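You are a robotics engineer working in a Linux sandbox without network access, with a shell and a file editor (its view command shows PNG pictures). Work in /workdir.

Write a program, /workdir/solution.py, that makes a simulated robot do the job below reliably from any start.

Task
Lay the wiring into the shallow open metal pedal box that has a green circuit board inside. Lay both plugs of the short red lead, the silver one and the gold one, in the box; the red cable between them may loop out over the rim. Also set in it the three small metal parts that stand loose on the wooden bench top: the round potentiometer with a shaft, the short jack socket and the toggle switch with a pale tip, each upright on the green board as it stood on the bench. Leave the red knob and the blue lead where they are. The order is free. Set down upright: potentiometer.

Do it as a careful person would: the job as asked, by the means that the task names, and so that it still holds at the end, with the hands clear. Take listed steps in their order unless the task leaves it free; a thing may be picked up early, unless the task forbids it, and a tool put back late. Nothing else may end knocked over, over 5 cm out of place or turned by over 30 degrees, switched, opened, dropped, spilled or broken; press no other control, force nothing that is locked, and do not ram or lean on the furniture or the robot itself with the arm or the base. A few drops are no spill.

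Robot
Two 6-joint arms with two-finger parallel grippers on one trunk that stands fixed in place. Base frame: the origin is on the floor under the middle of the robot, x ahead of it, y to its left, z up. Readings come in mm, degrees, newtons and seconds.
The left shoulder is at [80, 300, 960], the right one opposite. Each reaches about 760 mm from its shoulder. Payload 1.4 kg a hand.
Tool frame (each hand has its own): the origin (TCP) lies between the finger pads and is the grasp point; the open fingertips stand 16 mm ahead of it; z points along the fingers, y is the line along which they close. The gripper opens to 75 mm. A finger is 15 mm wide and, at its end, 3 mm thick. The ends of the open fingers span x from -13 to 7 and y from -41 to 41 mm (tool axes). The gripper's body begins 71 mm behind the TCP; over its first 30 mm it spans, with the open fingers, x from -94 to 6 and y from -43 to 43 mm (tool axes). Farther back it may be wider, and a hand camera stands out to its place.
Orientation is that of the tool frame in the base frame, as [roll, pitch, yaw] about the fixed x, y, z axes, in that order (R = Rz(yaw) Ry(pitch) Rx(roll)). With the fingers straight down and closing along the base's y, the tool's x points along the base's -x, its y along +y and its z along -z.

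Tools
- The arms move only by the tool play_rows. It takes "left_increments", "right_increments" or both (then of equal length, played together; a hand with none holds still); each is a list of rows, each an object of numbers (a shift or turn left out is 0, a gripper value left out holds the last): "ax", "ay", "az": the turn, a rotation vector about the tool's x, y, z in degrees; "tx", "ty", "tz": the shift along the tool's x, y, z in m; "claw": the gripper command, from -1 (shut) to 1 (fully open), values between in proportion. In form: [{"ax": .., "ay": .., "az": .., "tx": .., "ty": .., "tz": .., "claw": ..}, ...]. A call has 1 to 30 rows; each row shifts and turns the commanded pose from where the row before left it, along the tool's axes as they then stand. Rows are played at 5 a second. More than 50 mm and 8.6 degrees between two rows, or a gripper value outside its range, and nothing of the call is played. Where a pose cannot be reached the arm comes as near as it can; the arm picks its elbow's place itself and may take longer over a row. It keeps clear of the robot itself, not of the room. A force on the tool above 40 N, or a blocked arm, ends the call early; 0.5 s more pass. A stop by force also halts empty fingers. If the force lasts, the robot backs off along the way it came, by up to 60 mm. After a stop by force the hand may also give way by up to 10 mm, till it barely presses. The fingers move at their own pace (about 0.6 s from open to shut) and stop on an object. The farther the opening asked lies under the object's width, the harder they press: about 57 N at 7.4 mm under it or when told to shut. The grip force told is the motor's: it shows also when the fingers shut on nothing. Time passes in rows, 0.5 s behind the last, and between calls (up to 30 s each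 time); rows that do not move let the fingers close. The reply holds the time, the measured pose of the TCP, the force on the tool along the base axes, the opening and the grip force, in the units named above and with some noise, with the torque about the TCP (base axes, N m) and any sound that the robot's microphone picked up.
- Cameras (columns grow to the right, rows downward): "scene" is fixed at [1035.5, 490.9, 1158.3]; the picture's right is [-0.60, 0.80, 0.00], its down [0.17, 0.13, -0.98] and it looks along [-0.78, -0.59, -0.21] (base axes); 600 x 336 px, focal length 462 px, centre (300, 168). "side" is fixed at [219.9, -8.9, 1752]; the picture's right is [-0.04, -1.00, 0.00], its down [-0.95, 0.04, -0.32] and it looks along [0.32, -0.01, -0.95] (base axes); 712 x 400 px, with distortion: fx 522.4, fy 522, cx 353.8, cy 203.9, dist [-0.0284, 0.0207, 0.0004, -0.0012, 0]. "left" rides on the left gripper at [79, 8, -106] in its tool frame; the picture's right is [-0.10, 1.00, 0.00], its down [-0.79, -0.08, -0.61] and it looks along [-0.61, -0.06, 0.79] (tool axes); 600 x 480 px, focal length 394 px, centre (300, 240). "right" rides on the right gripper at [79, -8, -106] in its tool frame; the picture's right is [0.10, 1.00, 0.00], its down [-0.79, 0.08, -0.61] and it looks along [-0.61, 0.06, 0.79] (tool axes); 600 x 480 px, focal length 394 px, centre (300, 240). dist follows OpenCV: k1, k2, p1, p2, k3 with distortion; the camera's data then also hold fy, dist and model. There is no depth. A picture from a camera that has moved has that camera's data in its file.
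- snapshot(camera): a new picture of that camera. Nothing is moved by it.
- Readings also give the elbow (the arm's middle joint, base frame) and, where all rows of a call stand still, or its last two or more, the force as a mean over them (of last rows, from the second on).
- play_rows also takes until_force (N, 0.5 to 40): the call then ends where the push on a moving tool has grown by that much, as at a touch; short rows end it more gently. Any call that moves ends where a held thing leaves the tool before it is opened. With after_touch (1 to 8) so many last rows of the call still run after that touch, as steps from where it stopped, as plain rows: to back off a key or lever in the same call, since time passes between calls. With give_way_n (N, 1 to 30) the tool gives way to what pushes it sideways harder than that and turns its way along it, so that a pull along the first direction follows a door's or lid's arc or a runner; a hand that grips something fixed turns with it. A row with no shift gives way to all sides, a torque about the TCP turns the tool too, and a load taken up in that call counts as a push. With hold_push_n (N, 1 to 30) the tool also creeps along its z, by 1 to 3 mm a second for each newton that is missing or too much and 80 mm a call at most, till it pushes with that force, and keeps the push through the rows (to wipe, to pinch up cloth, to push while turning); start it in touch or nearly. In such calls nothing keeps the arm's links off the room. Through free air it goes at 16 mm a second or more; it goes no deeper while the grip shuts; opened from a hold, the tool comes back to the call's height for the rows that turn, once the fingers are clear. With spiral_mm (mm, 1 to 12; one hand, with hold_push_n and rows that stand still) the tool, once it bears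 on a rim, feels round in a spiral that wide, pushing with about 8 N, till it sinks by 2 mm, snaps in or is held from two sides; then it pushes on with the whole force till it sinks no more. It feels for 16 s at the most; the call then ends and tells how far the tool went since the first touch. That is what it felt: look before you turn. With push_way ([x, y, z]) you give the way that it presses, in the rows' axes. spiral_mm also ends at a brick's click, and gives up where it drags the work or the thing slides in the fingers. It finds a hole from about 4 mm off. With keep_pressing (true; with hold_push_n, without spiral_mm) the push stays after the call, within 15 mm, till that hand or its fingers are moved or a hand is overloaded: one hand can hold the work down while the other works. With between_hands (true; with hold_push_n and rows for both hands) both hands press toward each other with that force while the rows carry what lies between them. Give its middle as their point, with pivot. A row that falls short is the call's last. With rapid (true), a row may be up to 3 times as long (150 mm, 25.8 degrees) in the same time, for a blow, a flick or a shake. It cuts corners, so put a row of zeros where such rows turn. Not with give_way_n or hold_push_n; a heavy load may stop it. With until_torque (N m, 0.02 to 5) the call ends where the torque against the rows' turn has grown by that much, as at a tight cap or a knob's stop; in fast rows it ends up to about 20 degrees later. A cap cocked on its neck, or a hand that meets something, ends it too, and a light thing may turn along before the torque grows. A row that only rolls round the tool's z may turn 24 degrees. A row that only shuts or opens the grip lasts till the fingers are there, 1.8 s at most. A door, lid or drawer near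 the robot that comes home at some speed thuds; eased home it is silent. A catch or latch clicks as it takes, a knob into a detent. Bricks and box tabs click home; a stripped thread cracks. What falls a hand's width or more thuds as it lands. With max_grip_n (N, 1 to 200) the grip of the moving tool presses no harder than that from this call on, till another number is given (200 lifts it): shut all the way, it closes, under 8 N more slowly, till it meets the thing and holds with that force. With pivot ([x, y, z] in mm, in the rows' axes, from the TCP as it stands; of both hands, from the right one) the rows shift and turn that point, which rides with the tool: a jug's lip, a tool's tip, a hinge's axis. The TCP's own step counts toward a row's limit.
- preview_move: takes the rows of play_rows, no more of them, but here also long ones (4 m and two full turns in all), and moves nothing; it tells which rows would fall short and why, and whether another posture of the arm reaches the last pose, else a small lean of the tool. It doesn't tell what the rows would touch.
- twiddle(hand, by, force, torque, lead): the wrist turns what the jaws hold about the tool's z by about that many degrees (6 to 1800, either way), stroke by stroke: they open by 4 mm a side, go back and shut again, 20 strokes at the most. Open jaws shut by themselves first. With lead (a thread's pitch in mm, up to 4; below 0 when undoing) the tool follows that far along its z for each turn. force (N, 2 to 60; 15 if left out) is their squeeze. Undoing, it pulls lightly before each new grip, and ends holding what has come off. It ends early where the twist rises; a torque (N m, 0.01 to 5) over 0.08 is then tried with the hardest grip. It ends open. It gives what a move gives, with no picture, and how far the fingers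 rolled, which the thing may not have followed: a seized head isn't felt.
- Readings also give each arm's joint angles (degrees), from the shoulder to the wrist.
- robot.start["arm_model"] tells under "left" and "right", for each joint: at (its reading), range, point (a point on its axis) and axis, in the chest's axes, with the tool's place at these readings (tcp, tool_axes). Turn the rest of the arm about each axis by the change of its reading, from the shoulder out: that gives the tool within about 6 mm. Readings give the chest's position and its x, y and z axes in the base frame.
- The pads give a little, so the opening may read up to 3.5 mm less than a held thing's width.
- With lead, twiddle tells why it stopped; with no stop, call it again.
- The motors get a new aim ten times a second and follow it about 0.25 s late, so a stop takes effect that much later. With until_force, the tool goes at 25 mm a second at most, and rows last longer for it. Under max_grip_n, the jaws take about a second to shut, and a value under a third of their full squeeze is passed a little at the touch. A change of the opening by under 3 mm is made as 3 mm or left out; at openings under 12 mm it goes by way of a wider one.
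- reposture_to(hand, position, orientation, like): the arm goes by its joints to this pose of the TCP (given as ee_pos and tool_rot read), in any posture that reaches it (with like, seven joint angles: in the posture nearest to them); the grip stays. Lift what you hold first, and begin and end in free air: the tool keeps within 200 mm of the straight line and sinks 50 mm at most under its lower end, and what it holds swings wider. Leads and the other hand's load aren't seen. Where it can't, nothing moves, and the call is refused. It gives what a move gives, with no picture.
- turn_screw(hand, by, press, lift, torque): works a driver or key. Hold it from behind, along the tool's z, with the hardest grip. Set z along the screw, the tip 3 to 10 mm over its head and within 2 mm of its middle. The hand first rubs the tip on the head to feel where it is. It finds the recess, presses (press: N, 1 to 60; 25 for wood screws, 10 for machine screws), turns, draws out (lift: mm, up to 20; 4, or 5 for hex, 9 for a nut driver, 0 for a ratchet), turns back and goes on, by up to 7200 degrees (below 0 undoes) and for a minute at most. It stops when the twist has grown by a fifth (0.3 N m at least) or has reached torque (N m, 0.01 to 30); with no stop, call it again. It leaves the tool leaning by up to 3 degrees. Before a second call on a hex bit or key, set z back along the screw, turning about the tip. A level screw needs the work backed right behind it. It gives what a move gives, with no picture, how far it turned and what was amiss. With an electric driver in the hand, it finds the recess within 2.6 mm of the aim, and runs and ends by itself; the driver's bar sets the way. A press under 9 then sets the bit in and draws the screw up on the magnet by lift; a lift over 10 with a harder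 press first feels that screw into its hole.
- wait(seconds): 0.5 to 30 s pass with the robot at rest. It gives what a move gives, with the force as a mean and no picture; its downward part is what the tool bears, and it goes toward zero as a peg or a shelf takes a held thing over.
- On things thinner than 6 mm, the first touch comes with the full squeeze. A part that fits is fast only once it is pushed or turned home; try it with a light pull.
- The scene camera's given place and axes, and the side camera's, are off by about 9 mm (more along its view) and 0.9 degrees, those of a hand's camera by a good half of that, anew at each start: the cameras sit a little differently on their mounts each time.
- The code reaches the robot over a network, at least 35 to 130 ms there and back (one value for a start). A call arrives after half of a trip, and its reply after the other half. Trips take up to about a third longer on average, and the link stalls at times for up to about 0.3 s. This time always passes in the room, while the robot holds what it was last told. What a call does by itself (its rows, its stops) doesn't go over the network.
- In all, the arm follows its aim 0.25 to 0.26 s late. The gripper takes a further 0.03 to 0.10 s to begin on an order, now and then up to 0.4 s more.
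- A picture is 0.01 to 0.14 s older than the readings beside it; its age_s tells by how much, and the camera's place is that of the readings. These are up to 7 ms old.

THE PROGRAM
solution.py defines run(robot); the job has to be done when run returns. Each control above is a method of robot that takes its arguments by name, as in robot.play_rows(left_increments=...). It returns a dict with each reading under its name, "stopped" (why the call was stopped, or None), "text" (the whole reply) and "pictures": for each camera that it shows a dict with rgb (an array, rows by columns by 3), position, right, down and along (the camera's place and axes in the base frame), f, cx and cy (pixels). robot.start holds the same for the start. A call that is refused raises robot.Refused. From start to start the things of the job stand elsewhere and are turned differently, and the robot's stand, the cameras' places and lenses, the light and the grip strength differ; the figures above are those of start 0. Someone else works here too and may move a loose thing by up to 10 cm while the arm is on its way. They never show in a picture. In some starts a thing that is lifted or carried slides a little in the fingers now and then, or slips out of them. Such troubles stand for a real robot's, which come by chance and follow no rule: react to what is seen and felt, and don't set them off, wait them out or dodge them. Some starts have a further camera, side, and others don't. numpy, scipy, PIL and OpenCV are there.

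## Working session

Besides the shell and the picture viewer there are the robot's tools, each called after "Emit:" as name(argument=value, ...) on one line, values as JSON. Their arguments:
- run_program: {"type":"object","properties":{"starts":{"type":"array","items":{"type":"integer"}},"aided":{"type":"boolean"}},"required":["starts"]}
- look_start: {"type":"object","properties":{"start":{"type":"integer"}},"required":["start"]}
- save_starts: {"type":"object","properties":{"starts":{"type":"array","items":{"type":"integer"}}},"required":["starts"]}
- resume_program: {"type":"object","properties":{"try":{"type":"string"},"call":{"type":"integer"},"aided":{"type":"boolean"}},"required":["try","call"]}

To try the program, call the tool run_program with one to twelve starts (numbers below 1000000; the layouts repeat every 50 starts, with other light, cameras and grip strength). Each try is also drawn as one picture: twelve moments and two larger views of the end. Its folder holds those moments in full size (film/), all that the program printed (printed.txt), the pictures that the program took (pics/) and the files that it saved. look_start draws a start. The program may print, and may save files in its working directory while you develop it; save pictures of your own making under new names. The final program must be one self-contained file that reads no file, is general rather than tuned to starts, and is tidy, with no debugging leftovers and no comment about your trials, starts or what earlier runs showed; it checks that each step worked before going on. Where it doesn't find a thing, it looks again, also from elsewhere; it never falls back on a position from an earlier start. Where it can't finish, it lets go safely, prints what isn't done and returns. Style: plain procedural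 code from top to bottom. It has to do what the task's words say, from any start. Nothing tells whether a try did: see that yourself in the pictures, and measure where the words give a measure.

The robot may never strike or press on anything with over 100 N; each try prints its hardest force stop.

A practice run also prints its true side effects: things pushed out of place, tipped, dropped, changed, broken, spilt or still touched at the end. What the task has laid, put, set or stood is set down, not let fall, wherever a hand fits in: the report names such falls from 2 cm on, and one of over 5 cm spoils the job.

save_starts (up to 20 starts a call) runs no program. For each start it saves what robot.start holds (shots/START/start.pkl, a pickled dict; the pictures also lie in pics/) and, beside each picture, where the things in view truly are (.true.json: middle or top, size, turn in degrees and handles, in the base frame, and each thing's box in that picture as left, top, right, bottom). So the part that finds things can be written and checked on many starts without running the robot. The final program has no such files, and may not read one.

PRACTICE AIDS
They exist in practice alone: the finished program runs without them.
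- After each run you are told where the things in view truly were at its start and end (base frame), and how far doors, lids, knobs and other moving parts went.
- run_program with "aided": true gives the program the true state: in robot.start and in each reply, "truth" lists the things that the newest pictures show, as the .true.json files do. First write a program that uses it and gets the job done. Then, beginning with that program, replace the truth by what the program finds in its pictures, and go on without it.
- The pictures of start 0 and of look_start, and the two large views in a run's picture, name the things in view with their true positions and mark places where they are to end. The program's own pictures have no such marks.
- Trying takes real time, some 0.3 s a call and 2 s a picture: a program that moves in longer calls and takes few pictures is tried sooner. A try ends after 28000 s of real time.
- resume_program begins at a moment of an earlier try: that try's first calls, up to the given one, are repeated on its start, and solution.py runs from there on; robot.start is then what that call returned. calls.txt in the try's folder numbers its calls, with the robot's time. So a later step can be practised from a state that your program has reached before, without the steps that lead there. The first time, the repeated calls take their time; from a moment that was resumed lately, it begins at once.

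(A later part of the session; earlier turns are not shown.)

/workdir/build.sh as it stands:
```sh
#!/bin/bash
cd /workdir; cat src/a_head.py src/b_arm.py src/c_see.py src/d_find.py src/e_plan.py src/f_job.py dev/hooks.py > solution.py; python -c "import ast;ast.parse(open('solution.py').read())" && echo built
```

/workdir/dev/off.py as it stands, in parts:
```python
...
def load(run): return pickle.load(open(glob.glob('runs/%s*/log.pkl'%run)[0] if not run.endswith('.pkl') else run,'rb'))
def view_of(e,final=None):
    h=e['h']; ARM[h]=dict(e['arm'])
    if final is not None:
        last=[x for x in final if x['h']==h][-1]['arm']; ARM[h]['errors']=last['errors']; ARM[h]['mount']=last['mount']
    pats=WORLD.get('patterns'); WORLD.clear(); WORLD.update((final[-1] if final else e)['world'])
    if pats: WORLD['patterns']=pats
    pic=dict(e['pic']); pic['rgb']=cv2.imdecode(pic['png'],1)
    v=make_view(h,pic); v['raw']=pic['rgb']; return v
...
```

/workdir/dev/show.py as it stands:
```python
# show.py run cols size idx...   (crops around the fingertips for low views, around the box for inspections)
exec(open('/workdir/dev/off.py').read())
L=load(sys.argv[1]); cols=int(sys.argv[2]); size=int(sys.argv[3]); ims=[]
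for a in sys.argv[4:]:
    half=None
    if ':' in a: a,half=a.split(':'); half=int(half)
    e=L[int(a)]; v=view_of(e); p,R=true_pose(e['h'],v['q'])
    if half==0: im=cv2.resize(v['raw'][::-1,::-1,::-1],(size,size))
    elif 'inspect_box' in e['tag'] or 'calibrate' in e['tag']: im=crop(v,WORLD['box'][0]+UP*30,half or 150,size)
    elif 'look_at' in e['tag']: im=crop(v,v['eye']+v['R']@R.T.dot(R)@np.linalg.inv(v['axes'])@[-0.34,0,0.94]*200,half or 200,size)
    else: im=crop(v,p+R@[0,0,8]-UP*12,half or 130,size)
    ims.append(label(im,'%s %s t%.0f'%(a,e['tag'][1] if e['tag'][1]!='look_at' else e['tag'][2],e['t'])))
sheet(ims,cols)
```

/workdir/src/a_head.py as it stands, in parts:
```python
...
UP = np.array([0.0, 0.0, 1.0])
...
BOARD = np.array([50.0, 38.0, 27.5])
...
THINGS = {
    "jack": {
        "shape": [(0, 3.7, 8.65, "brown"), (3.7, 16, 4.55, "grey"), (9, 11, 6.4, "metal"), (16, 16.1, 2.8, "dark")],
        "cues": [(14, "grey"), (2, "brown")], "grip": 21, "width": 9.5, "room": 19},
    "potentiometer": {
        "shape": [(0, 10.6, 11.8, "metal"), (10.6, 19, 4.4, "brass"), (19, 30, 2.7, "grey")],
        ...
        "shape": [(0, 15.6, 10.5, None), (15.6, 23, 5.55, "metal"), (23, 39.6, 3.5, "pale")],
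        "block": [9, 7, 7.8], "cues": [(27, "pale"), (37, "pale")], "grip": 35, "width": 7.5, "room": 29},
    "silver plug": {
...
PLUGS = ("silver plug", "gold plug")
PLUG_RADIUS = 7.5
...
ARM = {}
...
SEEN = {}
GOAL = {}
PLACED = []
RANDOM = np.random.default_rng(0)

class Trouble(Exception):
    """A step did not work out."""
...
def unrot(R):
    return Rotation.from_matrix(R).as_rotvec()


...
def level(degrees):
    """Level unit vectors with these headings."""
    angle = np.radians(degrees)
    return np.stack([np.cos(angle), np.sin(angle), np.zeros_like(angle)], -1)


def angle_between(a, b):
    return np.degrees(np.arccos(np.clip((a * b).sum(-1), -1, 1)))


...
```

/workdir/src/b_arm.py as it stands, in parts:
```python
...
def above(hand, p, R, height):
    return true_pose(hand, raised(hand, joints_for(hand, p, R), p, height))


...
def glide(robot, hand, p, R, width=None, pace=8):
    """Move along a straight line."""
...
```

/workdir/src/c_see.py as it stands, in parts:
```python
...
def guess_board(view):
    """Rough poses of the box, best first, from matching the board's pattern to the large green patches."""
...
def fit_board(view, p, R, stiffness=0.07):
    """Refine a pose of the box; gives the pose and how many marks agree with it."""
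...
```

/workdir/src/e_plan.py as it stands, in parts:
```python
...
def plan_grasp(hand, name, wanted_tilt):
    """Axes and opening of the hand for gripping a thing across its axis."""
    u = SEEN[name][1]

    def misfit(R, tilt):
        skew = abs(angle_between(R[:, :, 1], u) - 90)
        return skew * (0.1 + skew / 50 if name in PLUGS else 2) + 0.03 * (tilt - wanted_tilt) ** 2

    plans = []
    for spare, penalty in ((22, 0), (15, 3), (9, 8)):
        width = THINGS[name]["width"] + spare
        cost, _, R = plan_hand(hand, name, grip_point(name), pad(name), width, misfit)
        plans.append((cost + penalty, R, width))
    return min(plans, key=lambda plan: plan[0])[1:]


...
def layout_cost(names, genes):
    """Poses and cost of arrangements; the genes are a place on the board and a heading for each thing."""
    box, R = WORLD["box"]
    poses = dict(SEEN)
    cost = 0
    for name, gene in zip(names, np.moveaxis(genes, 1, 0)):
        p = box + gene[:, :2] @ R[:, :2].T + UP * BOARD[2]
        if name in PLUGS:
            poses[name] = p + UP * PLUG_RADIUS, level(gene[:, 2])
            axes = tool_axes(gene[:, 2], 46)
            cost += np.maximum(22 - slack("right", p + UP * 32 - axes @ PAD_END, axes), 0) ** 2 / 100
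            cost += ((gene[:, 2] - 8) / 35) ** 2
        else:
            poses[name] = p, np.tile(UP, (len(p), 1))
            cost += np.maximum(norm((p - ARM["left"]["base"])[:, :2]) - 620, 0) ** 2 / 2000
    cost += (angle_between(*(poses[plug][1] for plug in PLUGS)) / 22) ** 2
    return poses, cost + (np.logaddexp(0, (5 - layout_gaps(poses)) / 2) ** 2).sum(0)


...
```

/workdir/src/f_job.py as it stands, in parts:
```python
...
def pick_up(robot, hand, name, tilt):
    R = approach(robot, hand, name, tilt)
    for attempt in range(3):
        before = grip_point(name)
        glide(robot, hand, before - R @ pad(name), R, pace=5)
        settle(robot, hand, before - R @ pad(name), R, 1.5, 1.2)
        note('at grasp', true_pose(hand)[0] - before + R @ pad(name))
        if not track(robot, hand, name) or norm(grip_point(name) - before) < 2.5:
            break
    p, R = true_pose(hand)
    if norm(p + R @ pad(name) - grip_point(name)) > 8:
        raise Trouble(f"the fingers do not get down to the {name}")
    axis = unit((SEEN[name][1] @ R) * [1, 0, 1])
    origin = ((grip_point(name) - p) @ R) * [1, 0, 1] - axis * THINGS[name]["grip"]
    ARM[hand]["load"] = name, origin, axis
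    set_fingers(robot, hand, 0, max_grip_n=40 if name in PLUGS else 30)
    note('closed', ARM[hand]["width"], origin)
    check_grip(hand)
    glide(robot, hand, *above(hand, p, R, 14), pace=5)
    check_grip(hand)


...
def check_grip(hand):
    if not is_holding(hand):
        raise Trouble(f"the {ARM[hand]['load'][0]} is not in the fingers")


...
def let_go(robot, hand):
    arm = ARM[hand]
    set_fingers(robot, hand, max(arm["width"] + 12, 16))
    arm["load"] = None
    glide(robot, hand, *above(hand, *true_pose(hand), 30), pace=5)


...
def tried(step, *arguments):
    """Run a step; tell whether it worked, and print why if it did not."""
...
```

```bash
cd /workdir && cat runs/016_start13/notes.txt | cut -c1-170 | grep -v -E 'survey' | head -130
```

```text
[4] calibrated right 4 5 [ 0.7 -0.1 -5.7] [ 0.   0.5  0.2  0.5  1.   0.3 -0.3  0.3  0.5  0.8  0.6  0.4  0. ] 1.48
[9] calibrated left 4 5 [ 7.5  2.3 -1.7] [ 0.   0.4  0.4  0.7  0.9  0.5  0.5  0.4  0.6  0.2  0.2  0.9 -0.3] 4.64
[9] ===== jack 46.0 25
[11] locate toggle 0 [636.3 136.9 855.9] [0. 0. 1.] 0.68 | err [ 3.7  0.9 -4.1] tilt 0 yaw 43.0
[12] locate potentiometer 0 [494.9 141.2 859.7] [0. 0. 1.] 0.59 | err [-2.7  0.4 -0.3] tilt 0 yaw -153.0
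[14] locate jack 0 [437.8 187.3 860.1] [0. 0. 1.] 0.82 | err [-2.7  0.7  0.1] tilt 0 yaw -21.0
[14] layout 6.4 [504.1 -20.8 887.5] 0
[14] grasp jack tilt 38 38 az -17 w 31.5
[15] track jack [ 1.9 -1.  -1.1] 0.73 | err [-0.9 -0.3 -1. ] tilt 0 yaw -21.0
[15] at grasp [ 0.5 -0.4 -0.5]
[16] track jack [-0.   0.1 -0.5] 0.64 | err [-0.9 -0.2 -1.5] tilt 0 yaw -21.0
[16] closed 15.8 [ 8.9  0.  24.2]
[16] STOPPED 42 stopped in row 3 (left hand): the held thing left the tool; the commanded pose is now the measured one
[16] TROUBLE the left arm was stopped (stopped in row 3 (left hand): the held thing left the tool; the commanded pose is now the measured one)
[17] load jack 1 [ 0.3 -0.2 -3.8] [-0. -0.  1.] 2 0.6 7.8 | err [-0.2  0.1 -1.5] tilt 2 yaw -16.0
[17] release jack tilt 40 az -17 miss 1
[17] touched [-0.9  0.6  0.8]
[18] load jack 1 [ 0.2 -0.1 -0.1] [-0. -0.  1.] 0 0.63 7.8 | err [ 0.9  0.3 -1.8] tilt 2 yaw -16.0
[18]    truth | err [ 1.1 -0.2 -1.5] tilt 2 yaw -16.0
[19] box 62 True [-0.5 -1.4 -0.5] [0.5 0.1 0.2]
[19] ===== jack 79.8 52
[20] locate jack 0 [435.9 189.9 860.3] [0. 0. 1.] 0.8 | err [-2.5  4.8  0.3] tilt 0 yaw -16.0
[20] layout 6.3 [504.  -22.2 887.5] 0
[20] grasp jack tilt 38 38 az -16 w 31.5
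[21] track jack [ 3.  -2.3 -1.4] 0.71 | err [ 0.5  2.5 -1.1] tilt 0 yaw -16.0
[21] at grasp [-0.8 -0.5 -1. ]
[22] track jack [ 0.4 -1.2 -0.8] 0.67 | err [ 0.9  1.3 -1.8] tilt 0 yaw -16.0
[22] closed 15.8 [ 7.2  0.  25.2]
[22] STOPPED 60 stopped in row 2 (left hand): the held thing left the tool; the commanded pose is now the measured one
[22] TROUBLE the left arm was stopped (stopped in row 2 (left hand): the held thing left the tool; the commanded pose is now the measured one)
[23] load jack 1 [-3.2  0.5 -6.6] [-0.  0.  1.] 2 0.64 7.8 | err [ 2.1  0.6 -1.5] tilt 1 yaw -15.0
[23] release jack tilt 40 az -17 miss 1
[23] touched [-0.9  0.3  0.7]
[24] load jack 1 [-0.5  0.1  0.2] [0. 0. 1.] 0 0.67 7.8 | err [ 1.1  1.8 -1.6] tilt 1 yaw -15.0
[24]    truth | err [ 1.9  1.3 -1.8] tilt 1 yaw -15.0
[25] box 62 True [ 0.5 -0.1 -0.4] [0.5 0.  0. ]
[25] ===== jack 108.4 72
[26] locate jack 0 [435.1 189.8 860.6] [0. 0. 1.] 0.81 | err [-2.6  4.8  0.6] tilt 0 yaw -15.0
[26] layout 6.0 [480.4 -44.5 887.5] 0
[26] grasp jack tilt 34 34 az -16 w 31.5
[27] track jack [ 2.8 -1.4 -1.7] 0.76 | err [ 0.2  3.4 -1.1] tilt 0 yaw -15.0
[27] at grasp [ 0.3 -0.2  0.1]
[28] track jack [ 0.5 -0.7 -0.9] 0.69 | err [ 0.7  2.7 -2. ] tilt 0 yaw -15.0
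[28] closed 7.8 [ 7.4 -0.  26.4]
[29] load jack 1 [ 0.4 -1.   0.3] [-0.  0.  1.] 2 0.55 7.8 | err [ 1.5 -1.9 -0.3] tilt 2 yaw -33.0
[29] box 40 True [-2.6  2.5  1.8] [-0.9  0.5 -1.1]
[29] release jack tilt 32 az -35 miss 1
[29] touched [-0.6 -0.1  0.5]
[30] load jack 1 [-0.8  0.6  0.5] [0. 0. 1.] 0 0.41 7.8 | err [ 4.3 -2.7 -0.5] tilt 2 yaw -33.0
[30]    truth | err [ 4.5 -3.8 -0.5] tilt 2 yaw -33.0
[31] box 59 True [ 4.  -0.4 -0.3] [0.4 0.1 1.2]
[31] inspect jack 0 [-4.1  3.2  0. ] 0.63 | err [ 0.5  0.6 -0.5] tilt 0 yaw -33.0
[31] ===== potentiometer 143.0 94
[32] locate potentiometer 0 [495.4 143.4 859.6] [0. 0. 1.] 0.6 | err [-2.4  2.  -0.4] tilt 0 yaw -153.0
[32] layout 3.4 [501.2 -24.4 887.5] 0
[32] grasp potentiometer tilt 34 34 az -20 w 28
[33] track potentiometer [ 2.3 -1.7 -1. ] 0.53 | err [-0.1  0.3 -1.4] tilt 0 yaw -153.0
[33] at grasp [-0.6  0.1  0.6]
[34] track potentiometer [-0.9 -1.9 -0.1] 0.56 | err [-1.  -1.6 -1.5] tilt 0 yaw -153.0
[34] closed 5.0 [11.6 -0.  32.4]
[35] load potentiometer 1 [ 1.1 -1.5  0.5] [-0.  0.  1.] 0 0.48 5.0 | err [-0.3 -5.3 -1.3] tilt 3 yaw 179.0
[35] box 48 True [-2.2 -3.2 -0.7] [-0.5 -0.1 -0.6]
[35] release potentiometer tilt 34 az -49 miss 0
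[35] touched [-0.8  1.7  0.9]
[36] load potentiometer 1 [-0.3  0.7  0.5] [-0.  0.  1.] 1 0.5 5.0 | err [ 1.7  0.2 -0.7] tilt 1 yaw 178.0
[36]    truth | err [ 2.  -2.7 -1.5] tilt 1 yaw 178.0
[37] box 62 True [ 0.9  1.  -0.5] [ 0.5 -0.   0.4]
[37] inspect jack 0 [-0.1  0.2 -0.2] 0.66 | err [ 0.3  0.8 -0.7] tilt 0 yaw -33.0
[37] inspect potentiometer 0 [-1.3  2.9 -0.3] 0.59 | err [-0.3  0.2 -0.8] tilt 0 yaw 178.0
[37] ===== toggle 172.8 113
[38] locate toggle 0 [634.3 136.9 856.5] [0. 0. 1.] 0.63 | err [ 2.1  2.  -3.5] tilt 0 yaw 43.0
[38] layout 3.2 [461.4 -63.  887.5] 0
[38] grasp toggle tilt 36 36 az -16 w 29.5
[39] track toggle [ 1.4 -1.5  0.2] 0.65 | err [ 3.6  0.5 -3.3] tilt 0 yaw 43.0
[39] at grasp [ 0.1  0.4 -0.6]
[40] track toggle [-0.8 -1.1  1.9] 0.58 | err [ 2.8 -0.6 -1.4] tilt 0 yaw 43.0
[40] closed 17.1 [15.1 -0.  34. ]
[41] load toggle 1 [-1.1 -0.1  2.4] [0. 0. 1.] 3 0.62 17.1 | err [-1.   0.9  0.4] tilt 2 yaw 60.0
[41] box 50 True [-0.7  0.7  0.8] [ 0.1 -0.  -0. ]
[41] release toggle tilt 38 az -26 miss 2
[41] touched [ 0.2 -0.6  1.8]
[42] load toggle 1 [ 0.6  0.4 -0. ] [ 0. -0.  1.] 2 0.58 17.1 | err [0.4 0.3 0.9] tilt 1 yaw 64.0
[42]    truth | err [-1.8  0.  -0.5] tilt 1 yaw 64.0
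[43] box 51 True [ 1.6  1.3 -0.5] [0.5 0.  0.2]
[43] inspect jack 0 [-0.1 -0.   0.1] 0.64 | err [ 0.3  0.8 -0.5] tilt 0 yaw -33.0
[43] inspect potentiometer 0 [ 0.2 -0.1 -0. ] 0.58 | err [-0.1  0.1 -0.8] tilt 0 yaw 178.0
[43] inspect toggle 0 [ 1.5  0.2 -0.5] 0.66 | err [-0.3  0.3 -1. ] tilt 0 yaw 64.0
[43] ===== silver plug 226.8 148
[45] locate gold plug 0 [ 476.1 -246.2  865.7] [ 1. -0. -0.] 0.67 | err [-2.5 -3.  -1.2] tilt 90 yaw 90.0
[46] locate silver plug 0 [ 475.7 -183.5  866.7] [ 1.  0. -0.] 0.61 | err [-2.4 -0.3 -0.3] tilt 90 yaw -90.0
[46] layout 3.1 [526.  -45.6 895. ] 27
[46] grasp silver plug tilt 36 36 az 0 w 37
[47] track silver plug [-1.8 -1.   1.9] 0.62 | err [-4.2 -1.3  1.7] tilt 90 yaw -90.0
[47] at grasp [ 1.5  0.2 -0.6]
[48] track silver plug [-0.4  0.4 -1. ] 0.42 | err [-4.6 -0.9  0.8] tilt 90 yaw -90.0
[48] closed 13.6 [ 6.   0.  10.5]
[49] load silver plug 1 [ 2.  -0.8  0.2] [0.9 0.4 0. ] 0 0.6 13.6 | err [-3.7  0.5  1.6] tilt 87 yaw -94.0
[49] box 32 True [-1.7  1.5  1.4] [ 0.2 -0.2 -0.1]
[49] release silver plug tilt 37 az 38 miss 2
[49] touched [3.1 0.8 2.9]
[50] load silver plug 1 [-1.4 -0.6  0.4] [ 0.9  0.4 -0. ] 1 0.6 13.9 | err [-1.9 -3.2  2. ] tilt 90 yaw -66.0
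[50]    truth | err [-2.7 -3.3 -2. ] tilt 90 yaw -66.0
[51] box 47 True [ 0.  -1.1  0.6] [-0.2 -0.2 -0.1]
[51] inspect jack 0 None 0 
[51] inspect potentiometer 0 [0.3 0.2 0.7] 0.58 | err [ 0.2  0.3 -0.1] tilt 0 yaw 178.0
[51] inspect toggle 0 [0.2 0.3 0.6] 0.65 | err [-0.1  0.6 -0.5] tilt 0 yaw 64.0
[51] inspect silver plug 0 [ 8.9  7.8 -1.5] 0.57 | err [ 4.9  3.2 -4.5] tilt 97 yaw 6.0
[52] box 45 True [ 0.1 -1.1  1.8] [ 0.2  0.2 -0.1]
[52] inspect jack 25 None 0 
[53] box 56 True [0.4 0.4 1.3] [ 0.2 -0.4  0. ]
[53] inspect jack -25 [1.2 0.2 0. ] 0.62 | err [ 1.5  1.  -0.5] tilt 0 yaw -33.0
[53] ===== gold plug 275.6 181
[54] locate gold plug 0 [ 567.6 -126.4  864.4] [ 0.8  0.6 -0. ] 0.68 | err [ 2.3 -0.9 -3.5] tilt 90 yaw -50.0
[54] layout -3.8 [525.4 -72.3 895. ] 18
[54] grasp gold plug tilt 36 36 az 39 w 37
[55] track gold plug [-2.2  4.   3.8] 0.65 | err [0.1 3.1 0.2] tilt 90 yaw -50.0
[55] grasp gold plug tilt 36 36 az 39 w 37
[56] track gold plug [-0.3 -0.5  0.8] 0.69 | err [-0.2  2.6  1. ] tilt 90 yaw -50.0
[56] at grasp [0.6 0.4 0.4]
[57] track gold plug [-0.5 -0.3 -0.3] 0.54 | err [-0.7  2.3  0.7] tilt 90 yaw -50.0
[57] closed 13.9 [ 5.6  0.  11.1]
[58] load gold plug 1 [-0.3 -1.5  0.8] [0.9 0.3 0. ] 1 0.69 13.6 | err [-1.5  0.1  2.7] tilt 87 yaw -86.0
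[58] box 25 False [0.4 1.2 1.6] [ 0.3 -0.6 -0.2]
[59] box 28 True [1.  1.  1.5] [ 0.1 -0.2 -0.1]
[59] release gold plug tilt 35 az 29 miss 3
[59] touched [3.1 0.6 3.1]
[60] load gold plug 1 [ 1.2  0.2 -0.4] [ 1.   0.2 -0. ] 1 0.64 13.6 | err [-0.4 -0.5  1.4] tilt 90 yaw -75.0
[60]    truth | err [-4.  -1.8 -2. ] tilt 90 yaw -75.0
[61] box 39 True [-0.3  0.8  1.1] [-0.9 -1.1 -0. ]
[61] inspect jack 0 None 0 
```

```bash
cd /workdir && for s in 3 5 12 14 17; do echo "== $s"; grep -E 'calibrated|layout|closed|load|truth|touched' runs/016_start$s/notes.txt | cut -c1-150; done | head -170
```

```text
== 3
[4] calibrated right 4 5 [-12.1  -4.3  12.3] [ 0.  -0.3  0.2  1.6 -1.3 -2.1 -0.   0.3  0.7  3.5  0.   0.2  0.1] 0.87
[9] calibrated left 4 5 [-0.4  1.2  0.2] [-0.7  0.3  0.4 -0.1  1.6 -0.6  0.2  0.4  0.5  1.1  0.1  0.3  0.3] 0.9
[13] layout 5.8 [487.7 -12.1 887.5] 0
[16] closed 8.1 [ 7.3 -0.  25.7]
[17] load jack 1 [-1.4  0.3  0.2] [-0. -0.  1.] 2 0.59 8.1 | err [-0.1 -3.3 -0.6] tilt 2 yaw -163.0
[17] touched [-0.1 -0.2  1.1]
[18] load jack 1 [-1.2  0.9  0.5] [-0. -0.  1.] 0 0.55 8.1 | err [-0.6  0.9 -0.4] tilt 2 yaw -163.0
[18]    truth | err [-0.8  0.2 -1.5] tilt 2 yaw -163.0
[20] layout 5.8 [515.4  -2.9 887.5] 0
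[22] closed 4.9 [11.4 -0.  32.8]
[23] load potentiometer 1 [-1.   0.1  0.2] [-0.1  0.   1. ] 3 0.56 4.9 | err [ 1.1 -0.9 -0.3] tilt 2 yaw -75.0
[23] touched [-0.   0.5  1. ]
[24] load potentiometer 1 [-0.9  0.3  0.5] [-0. -0.  1.] 1 0.52 4.9 | err [-0.5  0.6  0. ] tilt 2 yaw -75.0
[24]    truth | err [-1.  -0.1 -0.5] tilt 2 yaw -75.0
[26] layout 5.8 [461.1 -26.4 887.5] 0
[29] closed 6.1 [15.7  0.  34.9]
[30] load toggle 1 [-1.1 -0.3 -0.4] [ 0. -0.  1.] 4 0.53 6.1 | err [ 2.2 -2.4 -1.6] tilt 2 yaw 121.0
[30] touched [-0.1  0.4  1. ]
[31] load toggle 1 [-0.2 -0.5 -0.1] [ 0. -0.  1.] 1 0.54 6.1 | err [ 3.3 -1.6 -0.8] tilt 4 yaw 121.0
[31]    truth | err [ 2.1 -1.6 -1.5] tilt 4 yaw 121.0
[36] layout 5.8 [510.7 -33.4 895. ] 20
[39] closed 13.6 [ 5.6 -0.  12.2]
[40] load silver plug 1 [1.4 0.5 0.9] [0.9 0.4 0. ] 1 0.55 13.6 | err [-4.  -1.7  1.4] tilt 89 yaw -75.0
[40] touched [-1.9 -1.1  1. ]
[41] load silver plug 1 [-0.3 -0.5 -0.2] [ 0.9  0.3 -0. ] 1 0.42 13.9 | err [-3.2 -3.6  0.4] tilt 91 yaw -68.0
[41]    truth | err [-0.4 -1.9 -1. ] tilt 91 yaw -68.0
[43] layout 5.8 [515.7 -61.8 895. ] 23
[45] closed 13.6 [ 6.6  0.  10.5]
[46] load gold plug 1 [-2.1 -0.9  0.4] [0.9 0.4 0.1] 1 0.65 13.6 | err [-0.9 -1.4  1.5] tilt 84 yaw -96.0
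[46] touched [-0.4 -0.7  1.4]
[47] load gold plug 1 [1.  0.3 0.4] [0.9 0.3 0. ] 2 0.63 13.6 | err [-0.3 -1.4  0.7] tilt 86 yaw -102.0
[47]    truth | err [-0.1 -2.  -1. ] tilt 86 yaw -102.0
== 5
[4] calibrated right 4 5 [14.7 -3.1 -9.1] [-0.  -0.2 -0.1 -0.4 -0.5 -2.1  0.4  0.4  0.7  1.9  0.4  0.4  0.1] 1.09
[9] calibrated left 4 5 [5.7 4.7 8. ] [ 1.8 -0.4  0.8  2.4 -2.8 -0.   0.   0.4  0.9  1.7 -0.1  0.2 -0.6] 1.9
[13] layout 4.6 [600.3  -9.9 887.5] 0
[19] closed 8.1 [ 8.1  0.  23.6]
[20] load jack 1 [-1.2  1.5 -1.9] [0. 0. 1.] 3 0.45 8.1 | err [ 0.4 -2.1 -2.1] tilt 2 yaw 21.0
[20] touched [ 0.4 -0.5  0.2]
[21] load jack 1 [-0.7  0.7  0.7] [-0.1 -0.   1. ] 4 0.42 8.1 | err [ 1.5 -0.1 -0.8] tilt 5 yaw 28.0
[21]    truth | err [ 1.9  0.3 -1.5] tilt 5 yaw 28.0
[23] layout 4.3 [605.4 -35.4 887.5] 0
[26] closed 4.9 [14.4 -0.  27.7]
[27] load potentiometer 1 [ 3.2 -1.7 -0.4] [-0.  0.  1.] 0 0.56 4.9 | err [-1.4 -5.  -1.1] tilt 2 yaw -50.0
[28] load potentiometer 1 [ 0.4 -0.8 -0.1] [-0.  0.  1.] 1 0.5 4.9 | err [ 6.2 -3.4 -1.1] tilt 1 yaw -58.0
[28] touched [-0.9  0.7  0.1]
[29] load potentiometer 1 [ 0.6  0.2 -0.2] [-0.  -0.1  1. ] 5 0.43 4.9 | err [ 3.2 -4.8 -1.4] tilt 0 yaw -58.0
[29]    truth | err [ 3.  -4.4 -1.5] tilt 0 yaw -58.0
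[31] layout 3.8 [628.  -15.2 887.5] 0
[33] closed 6.5 [21.9  0.  31.4]
[34] load toggle 1 [-0.5  1.9 -0.8] [-0. -0.  1.] 1 0.62 6.5 | err [-0.2  0.2 -0.7] tilt 1 yaw 131.0
[34] touched [-0.2 -0.2  0.1]
[35] load toggle 1 [ 0.5 -0.7 -0.5] [ 0. -0.  1.] 2 0.54 6.5 | err [ 5.6 -3.7 -1.4] tilt 1 yaw 128.0
[35]    truth | err [ 3.7 -1.9 -0.5] tilt 1 yaw 128.0
[40] layout 3.7 [634.1 -60.  895. ] 6
[42] closed 13.5 [ 3.1  0.  13.5]
[43] load silver plug 1 [-2.4 -0.6  0.5] [ 1.   0.2 -0. ] 1 0.6 13.5 | err [-2.1  2.6  0.4] tilt 90 yaw -78.0
[43] touched [-1.6 -1.8  0.1]
[44] load silver plug 1 [0.9 0.2 0.2] [ 1.   0.1 -0. ] 1 0.56 13.5 | err [-0.6 -0.7  0.8] tilt 90 yaw -84.0
[44]    truth | err [1.  0.9 0. ] tilt 90 yaw -84.0
[46] layout 2.5 [629.6 -93.2 895. ] -3
[48] closed 13.5 [ 5.   0.  10.8]
[49] load gold plug 1 [ 2.3 -0.2 -0.3] [ 1.  -0.   0.1] 1 0.66 13.5 | err [ 1.6 -0.9  0.4] tilt 81 yaw 151.0
[49] touched [-0.7 -0.8  0.3]
[50] load gold plug 1 [-0.4  0.3  0.2] [1.  0.1 0. ] 1 0.64 13.5 | err [ 0.4 -0.7 -0.3] tilt 88 yaw 99.0
[50]    truth | err [ 2.4  1.2 -1. ] tilt 88 yaw 99.0
== 12
[4] calibrated right 4 5 [ 3.  -0.8 -4.2] [-0.  -0.1  0.4  2.3 -0.6  1.3 -0.1  0.3  0.1  1.3  0.4  0.2 -0.1] 0.72
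[9] calibrated left 4 5 [-2.6  1.9 -3.9] [-1.2  0.5  0.2 -1.3  0.8  0.3  0.2  0.4  0.4 -2.5 -0.1  0.1  0.3] 1.3
[14] layout 5.8 [502.2 -42.3 887.5] 0
[17] closed 7.8 [ 8.5  0.  26. ]
[18] load jack 1 [ 0.5 -1.  -0.6] [-0.  0.  1.] 1 0.63 7.8 | err [ 1.3 -3.7 -1.5] tilt 1 yaw -146.0
[18] touched [-0.1  0.7  0.3]
[19] load jack 1 [-0.4  0.8  0.4] [-0. -0.  1.] 1 0.62 7.8 | err [ 1.4 -0.7 -1.5] tilt 1 yaw -146.0
[19]    truth | err [ 0.9 -2.6 -2.5] tilt 1 yaw -146.0
[21] layout 6.0 [531.2 -41.9 887.5] 0
[23] closed 5.0 [12.8 -0.  31.7]
[24] load potentiometer 1 [ 1.3 -1.2  1. ] [-0.  0.  1.] 1 0.55 5.0 | err [ 1.6 -1.1 -0.9] tilt 2 yaw -74.0
[24] touched [ 0.8 -1.  -0.8]
[25] load potentiometer 1 [ 0.2 -0.6 -0.1] [-0.  0.  1.] 1 0.53 5.0 | err [ 1.4 -2.1 -0.8] tilt 0 yaw -74.0
[25]    truth | err [-0.7 -1.1 -0.5] tilt 0 yaw -74.0
[27] layout 5.9 [473.8 -47.3 887.5] 0
[29] closed 6.8 [16.3  0.  38.9]
[30] load toggle 1 [-1.2  0.2  0.6] [-0.  0.  1.] 1 0.54 6.8 | err [ 1.7 -2.  -0.9] tilt 2 yaw 157.0
[30] touched [-0.1  1.8  0. ]
[31] load toggle 1 [ 0.5 -0.2 -1.3] [ 0.1 -0.1  1. ] 5 0.51 6.8 | err [ 4.3 -2.  -2.6] tilt 1 yaw 158.0
[31]    truth | err [ 1.8 -1.9 -1.5] tilt 1 yaw 158.0
[35] layout 5.9 [518.4 -68.9 895. ] 4
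[37] closed 14.0 [ 5.1  0.  10.2]
[38] load silver plug 1 [-0.2 -0.5  0.2] [1.  0.1 0. ] 2 0.6 14.0 | err [-6.  -0.3  2.1] tilt 87 yaw -146.0
[38] touched [ 1.7 -0.5  2.7]
[39] load silver plug 1 [-0.6 -0.5  0.5] [1.  0.1 0. ] 1 0.58 14.0 | err [-2.5 -1.3  2.1] tilt 88 yaw -148.0
[39]    truth | err [-2.8 -0.8 -1. ] tilt 88 yaw -148.0
[41] layout 5.8 [513.7 -98.6 895. ] 6
[44] closed 13.6 [ 7.3 -0.  10.6]
[45] load gold plug 1 [-1.5 -0.7  0.6] [ 1.   0.1 -0. ] 1 0.67 13.6 | err [-3.   1.1  1.2] tilt 90 yaw -82.0
[45] touched [-0.2  0.7  1.5]
[46] load gold plug 1 [ 0.3 -0.2 -0.1] [ 1.  0. -0.] 0 0.64 13.6 | err [-2.5  0.3  1.6] tilt 90 yaw -90.0
[46]    truth | err [-1.9 -1.3  0. ] tilt 90 yaw -90.0
== 14
[4] calibrated right 4 4 [-8.5 -2.7  4.8] [ 0.  -0.2  0.6  1.5 -0.9 -1.3 -0.1  0.4  0.   3.3  0.1  0.   0. ] 1.06
[9] calibrated left 4 5 [-3.4  2.5 -0.4] [-0.4  0.6  0.6 -1.  -0.   3.3  0.5  0.4  0.9 -0.4 -0.2 -0.   0.1] 1.05
[13] layout 5.5 [464.9  26.4 887.5] 0
[15] closed 7.8 [ 8.1  0.  25.5]
[16] load jack 1 [0.1 0.9 0.2] [-0. -0.  1.] 2 0.54 7.8 | err [0.1 0.3 0.6] tilt 1 yaw 59.0
[16] touched [ 1.  -0.7  1.4]
[17] load jack 1 [ 1.  -0.3 -0.4] [-0. -0.  1.] 0 0.53 7.8 | err [1.5 1.4 0.2] tilt 2 yaw 55.0
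[17]    truth | err [-1.   2.8 -0.5] tilt 2 yaw 55.0
[19] layout 4.9 [430.4  14.6 887.5] 0
[21] closed 4.4 [12.   0.  30.4]
[22] load potentiometer 1 [-0.1  0.   0.5] [-0.  0.  1.] 1 0.53 4.4 | err [-0.1 -3.4 -0.3] tilt 2 yaw -115.0
[22] touched [1.3 0.1 0.4]
[23] load potentiometer 1 [0.1 0.6 0.3] [-0.  0.  1.] 1 0.56 4.4 | err [ 1.1  1.1 -0.1] tilt 0 yaw -116.0
[23]    truth | err [-1.7  0.4 -0.5] tilt 0 yaw -116.0
[25] layout 5.6 [442.5  38.7 887.5] 0
[27] closed 6.7 [16.2  0.  34.9]
[28] load toggle 1 [0.6 1.2 0.2] [-0. -0.  1.] 3 0.53 6.7 | err [ 1.9 -1.2 -1.3] tilt 2 yaw 50.0
[28] touched [-0.3  0.3 -0.1]
[29] load toggle 1 [-1.   0.   0.4] [-0. -0.  1.] 1 0.49 6.7 | err [ 1.6  0.6 -0.3] tilt 2 yaw 50.0
[29]    truth | err [ 1.9  0.7 -0.5] tilt 2 yaw 50.0
[34] layout 4.3 [465.2  -2.1 895. ] 27
[36] closed 13.7 [ 5.7  0.  10.8]
[37] load silver plug 1 [ 3.1  1.6 -0. ] [0.9 0.5 0.1] 1 0.5 13.7 | err [-2.4  0.2  3. ] tilt 85 yaw -89.0
[37] touched [1.5 0.4 2. ]
[38] load silver plug 1 [-0.9 -0.8 -0.2] [ 0.9  0.5 -0. ] 1 0.56 13.7 | err [-2.5 -2.4  2.1] tilt 90 yaw -60.0
[38]    truth | err [-2.3 -1.7  0. ] tilt 90 yaw -60.0
[44] layout 4.3 [495.  -13.3 895. ] 23
[46] closed 13.3 [ 3.5  0.  14. ]
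[47] load gold plug 1 [-1.4 -0.7  1.4] [ 0.9  0.4 -0.1] 1 0.66 13.7 | err [-1.7 -2.6  0.4] tilt 93 yaw -53.0
[47] touched [-1.3 -1.5  1.4]
[48] load gold plug 1 [ 1.2  0.5 -0.3] [0.9 0.4 0. ] 0 0.64 13.7 | err [-0.9 -1.1  1.4] tilt 90 yaw -68.0
[48]    truth | err [ 0.1 -0.3  0. ] tilt 90 yaw -68.0
== 17
[4] calibrated right 4 5 [3.  0.9 1.5] [ 0.   0.2  0.2  0.5 -1.4 -1.3 -0.1  0.2  0.4  1.8  0.1  0.4  0. ] 0.75
[9] calibrated left 4 5 [-3.4 -2.8 -1.5] [-0.6 -0.   0.1  0.   2.   1.1  0.   0.4  0.4  1.7 -0.1  0.3 -0. ] 0.91
[13] layout 4.6 [552.1 -17.2 887.5] 0
[16] closed 8.1 [ 6.5  0.  24. ]
[17] load jack 1 [ 2.3 -2.6  1.5] [-0.  0.  1.] 0 0.53 8.3 | err [-3.5 -1.3 -0.4] tilt 3 yaw 77.0
[17] touched [ 1.5 -0.9  0.3]
[18] load jack 1 [ 0.  -0.8  0.2] [-0.  0.  1.] 4 0.52 8.3 | err [-1.4  2.9  0.7] tilt 0 yaw 73.0
[18]    truth | err [-1.8  4.  -0.5] tilt 0 yaw 73.0
[20] layout 4.6 [504.  -18.6 887.5] 0
[22] closed 5.0 [14.1  0.  29.1]
[23] load potentiometer 1 [ 1.7 -1.5 -0.5] [ 0. -0.  1.] 4 0.58 5.0 | err [ 2.  -2.6 -2.4] tilt 1 yaw 145.0
[23] touched [-0.1  0.4  1. ]
[24] load potentiometer 1 [ 1.5 -1.2 -0.1] [-0.  0.  1.] 3 0.52 5.0 | err [ 3.9 -2.8 -1.6] tilt 3 yaw 144.0
[24]    truth | err [ 3.7 -2.5 -2.5] tilt 3 yaw 144.0
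[26] layout 4.5 [525.7   2.1 887.5] 0
[29] closed 6.7 [16.7 -0.  36.8]
[30] load toggle 1 [-0.6 -0.5 -0.9] [ 0. -0.  1.] 4 0.6 6.5 | err [ 2.  -4.  -2.4] tilt 0 yaw 79.0
[30] touched [-0.8  0.7 -0.3]
[31] load toggle 1 [ 1.2 -0.  -0.1] [-0.  0.  1.] 1 0.55 6.5 | err [ 4.1 -0.5 -1.5] tilt 2 yaw 78.0
[31]    truth | err [ 4.7 -2.  -0.5] tilt 2 yaw 78.0
[37] layout 4.5 [538.7 -42.9 895. ] -1
[39] closed 14.0 [ 4.6 -0.  12.5]
[40] load silver plug 1 [ 0.4 -0.7  1. ] [1. 0. 0.] 0 0.63 14.0 | err [-0.7  1.3  0.2] tilt 89 yaw -93.0
[40] touched [0.1 0.2 2.8]
[41] load silver plug 1 [0.9 0.  0.1] [1.  0.1 0.1] 0 0.66 14.0 | err [-0.7 -0.9  0.5] tilt 86 yaw -172.0
[41]    truth | err [-1.7 -0.1 -1. ] tilt 86 yaw -172.0
[43] layout 4.6 [543.5 -77.  895. ] 4
[45] closed 13.7 [ 4.   0.  12.3]
[46] load gold plug 1 [-1.9 -0.5  0.8] [1.  0.3 0. ] 1 0.65 13.7 | err [-1.8  1.   0.3] tilt 87 yaw -94.0
[46] touched [-0.6  0.3  1.4]
[47] load gold plug 1 [-1.4 -0.4  0.5] [1.  0.1 0. ] 0 0.58 13.7 | err [-3.6  1.3  0.2] tilt 86 yaw -100.0
[47]    truth | err [-1.5  2.  -1. ] tilt 86 yaw -100.0
```

```bash
cd /workdir && python dev/show.py 016_start13 3 420 6:0 9:0 16 17 40 41 && cat dev/t12.py
```

```text
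# fingertip measurement on all runs, with and without the start picture
exec(open('/workdir/dev/off.py').read())
for run in sorted(glob.glob('runs/01[3-9]*/log.pkl')+glob.glob('runs/0[2-9]*/log.pkl')):
    L=load(run); s=int(run.split('start')[1].split('/')[0])%50
    if not os.path.exists('shots/%d'%s): continue
    st=pickle.load(open('shots/%d/start.pkl'%s,'rb'))
    for h in SIDE:
        es=[e for e in L if e['h']==h and 'calibrate' in e['tag'] and e['arm']['width']>70][:4]
        if not es: continue
        vs=[view_of(e) for e in es]; v0=make_view(h,st['pictures'][h])
        print(run[5:16],h,measure_fingers(vs),measure_fingers([v0]+vs),measure_fingers([v0]))
```

View /workdir/m.png

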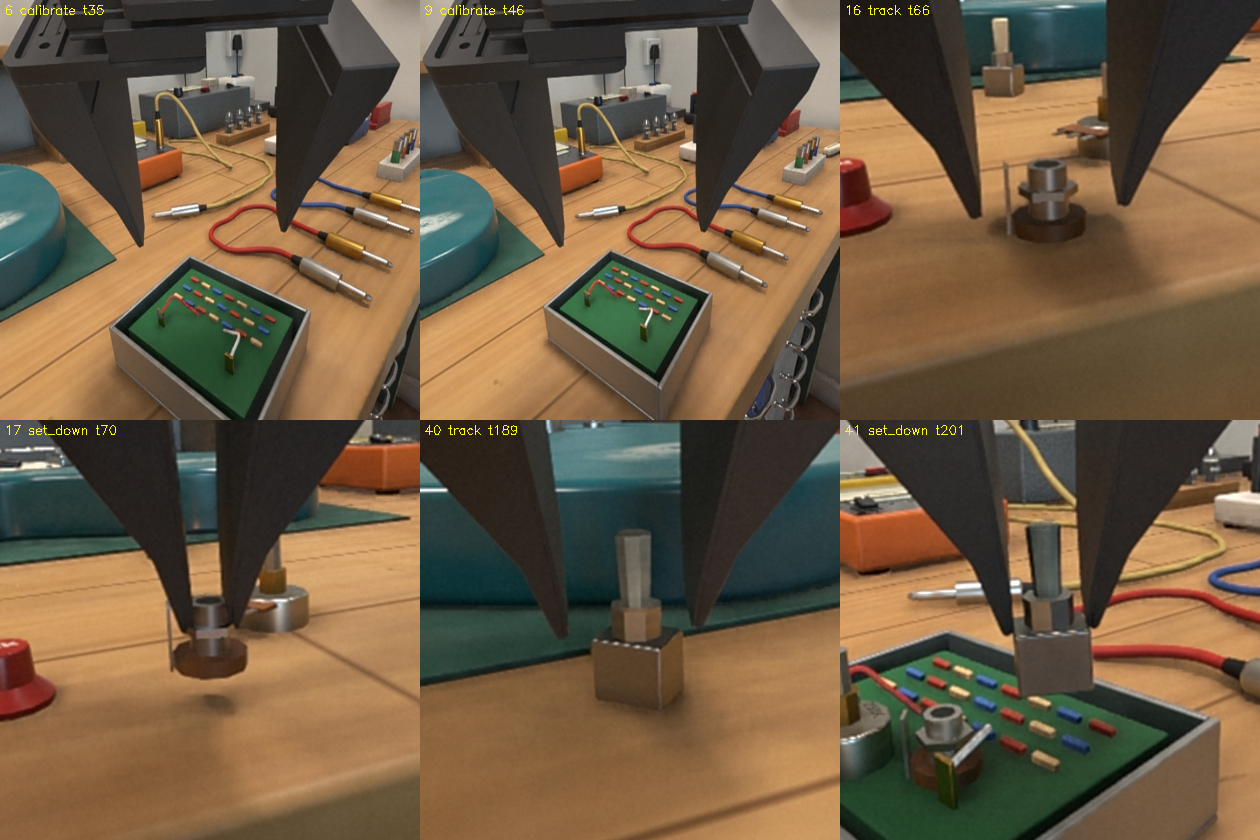

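```bash
cd /workdir && cat > dev/t16.py <<'E'
# replay the calibration, print residuals per sighting
exec(open('/workdir/dev/off.py').read())
def note(*a): pass
for run in sys.argv[1:]:
    L=load(run); es=[e for e in L if 'calibrate' in e['tag']]
    vs=[view_of(e,L) for e in es]
    p0,R0=[e for e in L if 'calibrate' not in e['tag']][0]['world']['box']
    for i,v in enumerate(vs):
        out=[]
        for p,R in guess_board(v)[:1]:
            p,R,c=fit_board(v,p,R); out+=[c,p+R[:,2]*BOARD[2]-p0-UP*BOARD[2],np.degrees(unrot(R@R0.T))]
        p,R,c=fit_board(v,p0,R0); out+=['|',c,p+R[:,2]*BOARD[2]-p0-UP*BOARD[2],np.degrees(unrot(R@R0.T))]
        print(run,i,v['hand'],*out)
E
python dev/t16.py 016_start13 016_start5
```

```text
016_start13 0 right 71 [-0.6  1.6 -0.3] [-0.3 -0.   0.1] | 71 [-0.6  1.6 -0.3] [-0.3 -0.   0.1]
016_start13 1 right 65 [ 0.6 -0.9 -1.8] [-0.2  0.  -0.1] | 65 [ 0.6 -0.9 -1.8] [-0.1  0.  -0.1]
016_start13 2 right 56 [-0.5 -0.1  1.6] [0.1 0.3 0.2] | 56 [-0.5 -0.1  1.6] [0.1 0.3 0.2]
016_start13 3 right 77 [-0.1  0.1  0.4] [ 0.2 -0.3  0.1] | 77 [-0.1  0.1  0.4] [ 0.2 -0.3  0.1]
016_start13 4 right 72 [ 0.6 -0.5  0. ] [-0.1 -0.1 -0.2] | 72 [ 0.6 -0.5  0. ] [-0.  -0.1 -0.2]
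016_start13 5 left 70 [-0.9  1.4  0.1] [0.3 0.2 0.1] | 70 [-0.9  1.3  0.1] [0.3 0.1 0.1]
016_start13 6 left 67 [ 0.3 -1.8 -1.1] [0.4 0.1 0.2] | 67 [ 0.3 -1.8 -1.1] [0.4 0.1 0.2]
016_start13 7 left 71 [ 0.3 -0.9  1.2] [ 0.1 -0.3  0.2] | 72 [ 0.3 -0.9  1.3] [ 0.1 -0.3  0.2]
016_start13 8 left 58 [ 0.9  1.8 -1. ] [-1.4  0.  -0.6] | 58 [ 0.9  1.9 -0.9] [-1.5  0.2 -0.6]
016_start13 9 left 68 [-0.5 -0.5  0.7] [0.5 0.1 0.1] | 68 [-0.5 -0.5  0.7] [0.5 0.1 0.1]
016_start5 0 right 63 [-1.7  1.7 -0.6] [ 0.1 -0.1  0. ] | 63 [-1.7  1.7 -0.6] [ 0.1 -0.1  0. ]
016_start5 1 right 70 [ 0.8 -1.3 -0.5] [-0.3  0.2 -0.3] | 71 [ 0.8 -1.3 -0.5] [-0.3  0.2 -0.3]
016_start5 2 right 73 [0.  1.4 0.2] [0.1 0.2 0. ] | 73 [0.  1.4 0.2] [0.1 0.2 0. ]
016_start5 3 right 68 [ 1.2 -0.4  0. ] [-0.1 -0.2 -0.1] | 69 [ 1.2 -0.4  0. ] [-0.1 -0.2 -0.1]
016_start5 4 right 67 [ 0.4 -0.9  1. ] [-0.1 -0.  -0. ] | 67 [ 0.4 -0.9  1. ] [-0.1 -0.  -0. ]
016_start5 5 left 72 [-1.3 -1.2 -0.4] [ 0.1  0.1 -0. ] | 72 [-1.3 -1.2 -0.5] [ 0.1  0.1 -0. ]
016_start5 6 left 63 [ 0.  -1.1 -0.3] [ 0.1 -0.  -0. ] | 64 [ 0.  -1.1 -0.3] [ 0.1 -0.  -0. ]
016_start5 7 left 71 [ 0.2  0.2 -0.5] [ 0.  -0.4  0.2] | 71 [ 0.2  0.2 -0.5] [ 0.  -0.4  0.2]
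016_start5 8 left 66 [0.5 2.2 1.3] [-0.1  0.1  0.2] | 67 [0.4 2.3 1.3] [-0.   0.1  0.2]
016_start5 9 left 70 [ 0.  -0.8 -0.2] [ 0.2 -0.   0.1] | 70 [ 0.  -0.8 -0.1] [ 0.2 -0.   0.1]
```

```bash
cd /workdir && cat > dev/sub.py <<'E'
def sub(path, old, new, n=1):
    path='/workdir/src/'+path; s=open(path).read(); assert s.count(old)==n,(path,old,s.count(old)); open(path,'w').write(s.replace(old,new))
E
python - <<'E'
exec(open('/workdir/dev/sub.py').read())
sub('a_head.py','7.15','7.22',2)
sub('a_head.py','"grip": 35,','"grip": 36.5,')
sub('a_head.py','GOAL = {}\n','GOAL = {}\nGRIPS = {name: [] for name in THINGS}\n')
sub('e_plan.py','''    """Axes and opening of the hand for gripping a thing across its axis."""''','''    """Axes and opening of the hand for gripping a thing across its axis, from a side not yet tried."""''')
sub('e_plan.py','''        return skew * (0.1 + skew / 50 if name in PLUGS else 2) + 0.03 * (tilt - wanted_tilt) ** 2
''','''        again = sum(np.maximum(28 - angle_between(R[:, :, 1], way), 0) for way in GRIPS[name])
        return skew * (0.1 + skew / 50 if name in PLUGS else 2) + 0.03 * (tilt - wanted_tilt) ** 2 + 0.2 * again
''')
sub('e_plan.py','poses[name] = p + UP * PLUG_RADIUS, level(gene[:, 2])','poses[name] = p + UP * (PLUG_RADIUS + 1), level(gene[:, 2])')
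sub('f_job.py','''    check_grip(hand)
    glide(robot, hand, *above(hand, p, R, 14), pace=5)
''','''    GRIPS[name].append(R[:, 1])
    if abs(ARM[hand]["width"] - THINGS[name]["width"]) > 4.2:
        let_go(robot, hand)
        raise Trouble(f"the fingers got no proper hold of the {name}")
    glide(robot, hand, *above(hand, p, R, 14), pace=5)
''')
E
./build.sh
```

```text
built
```

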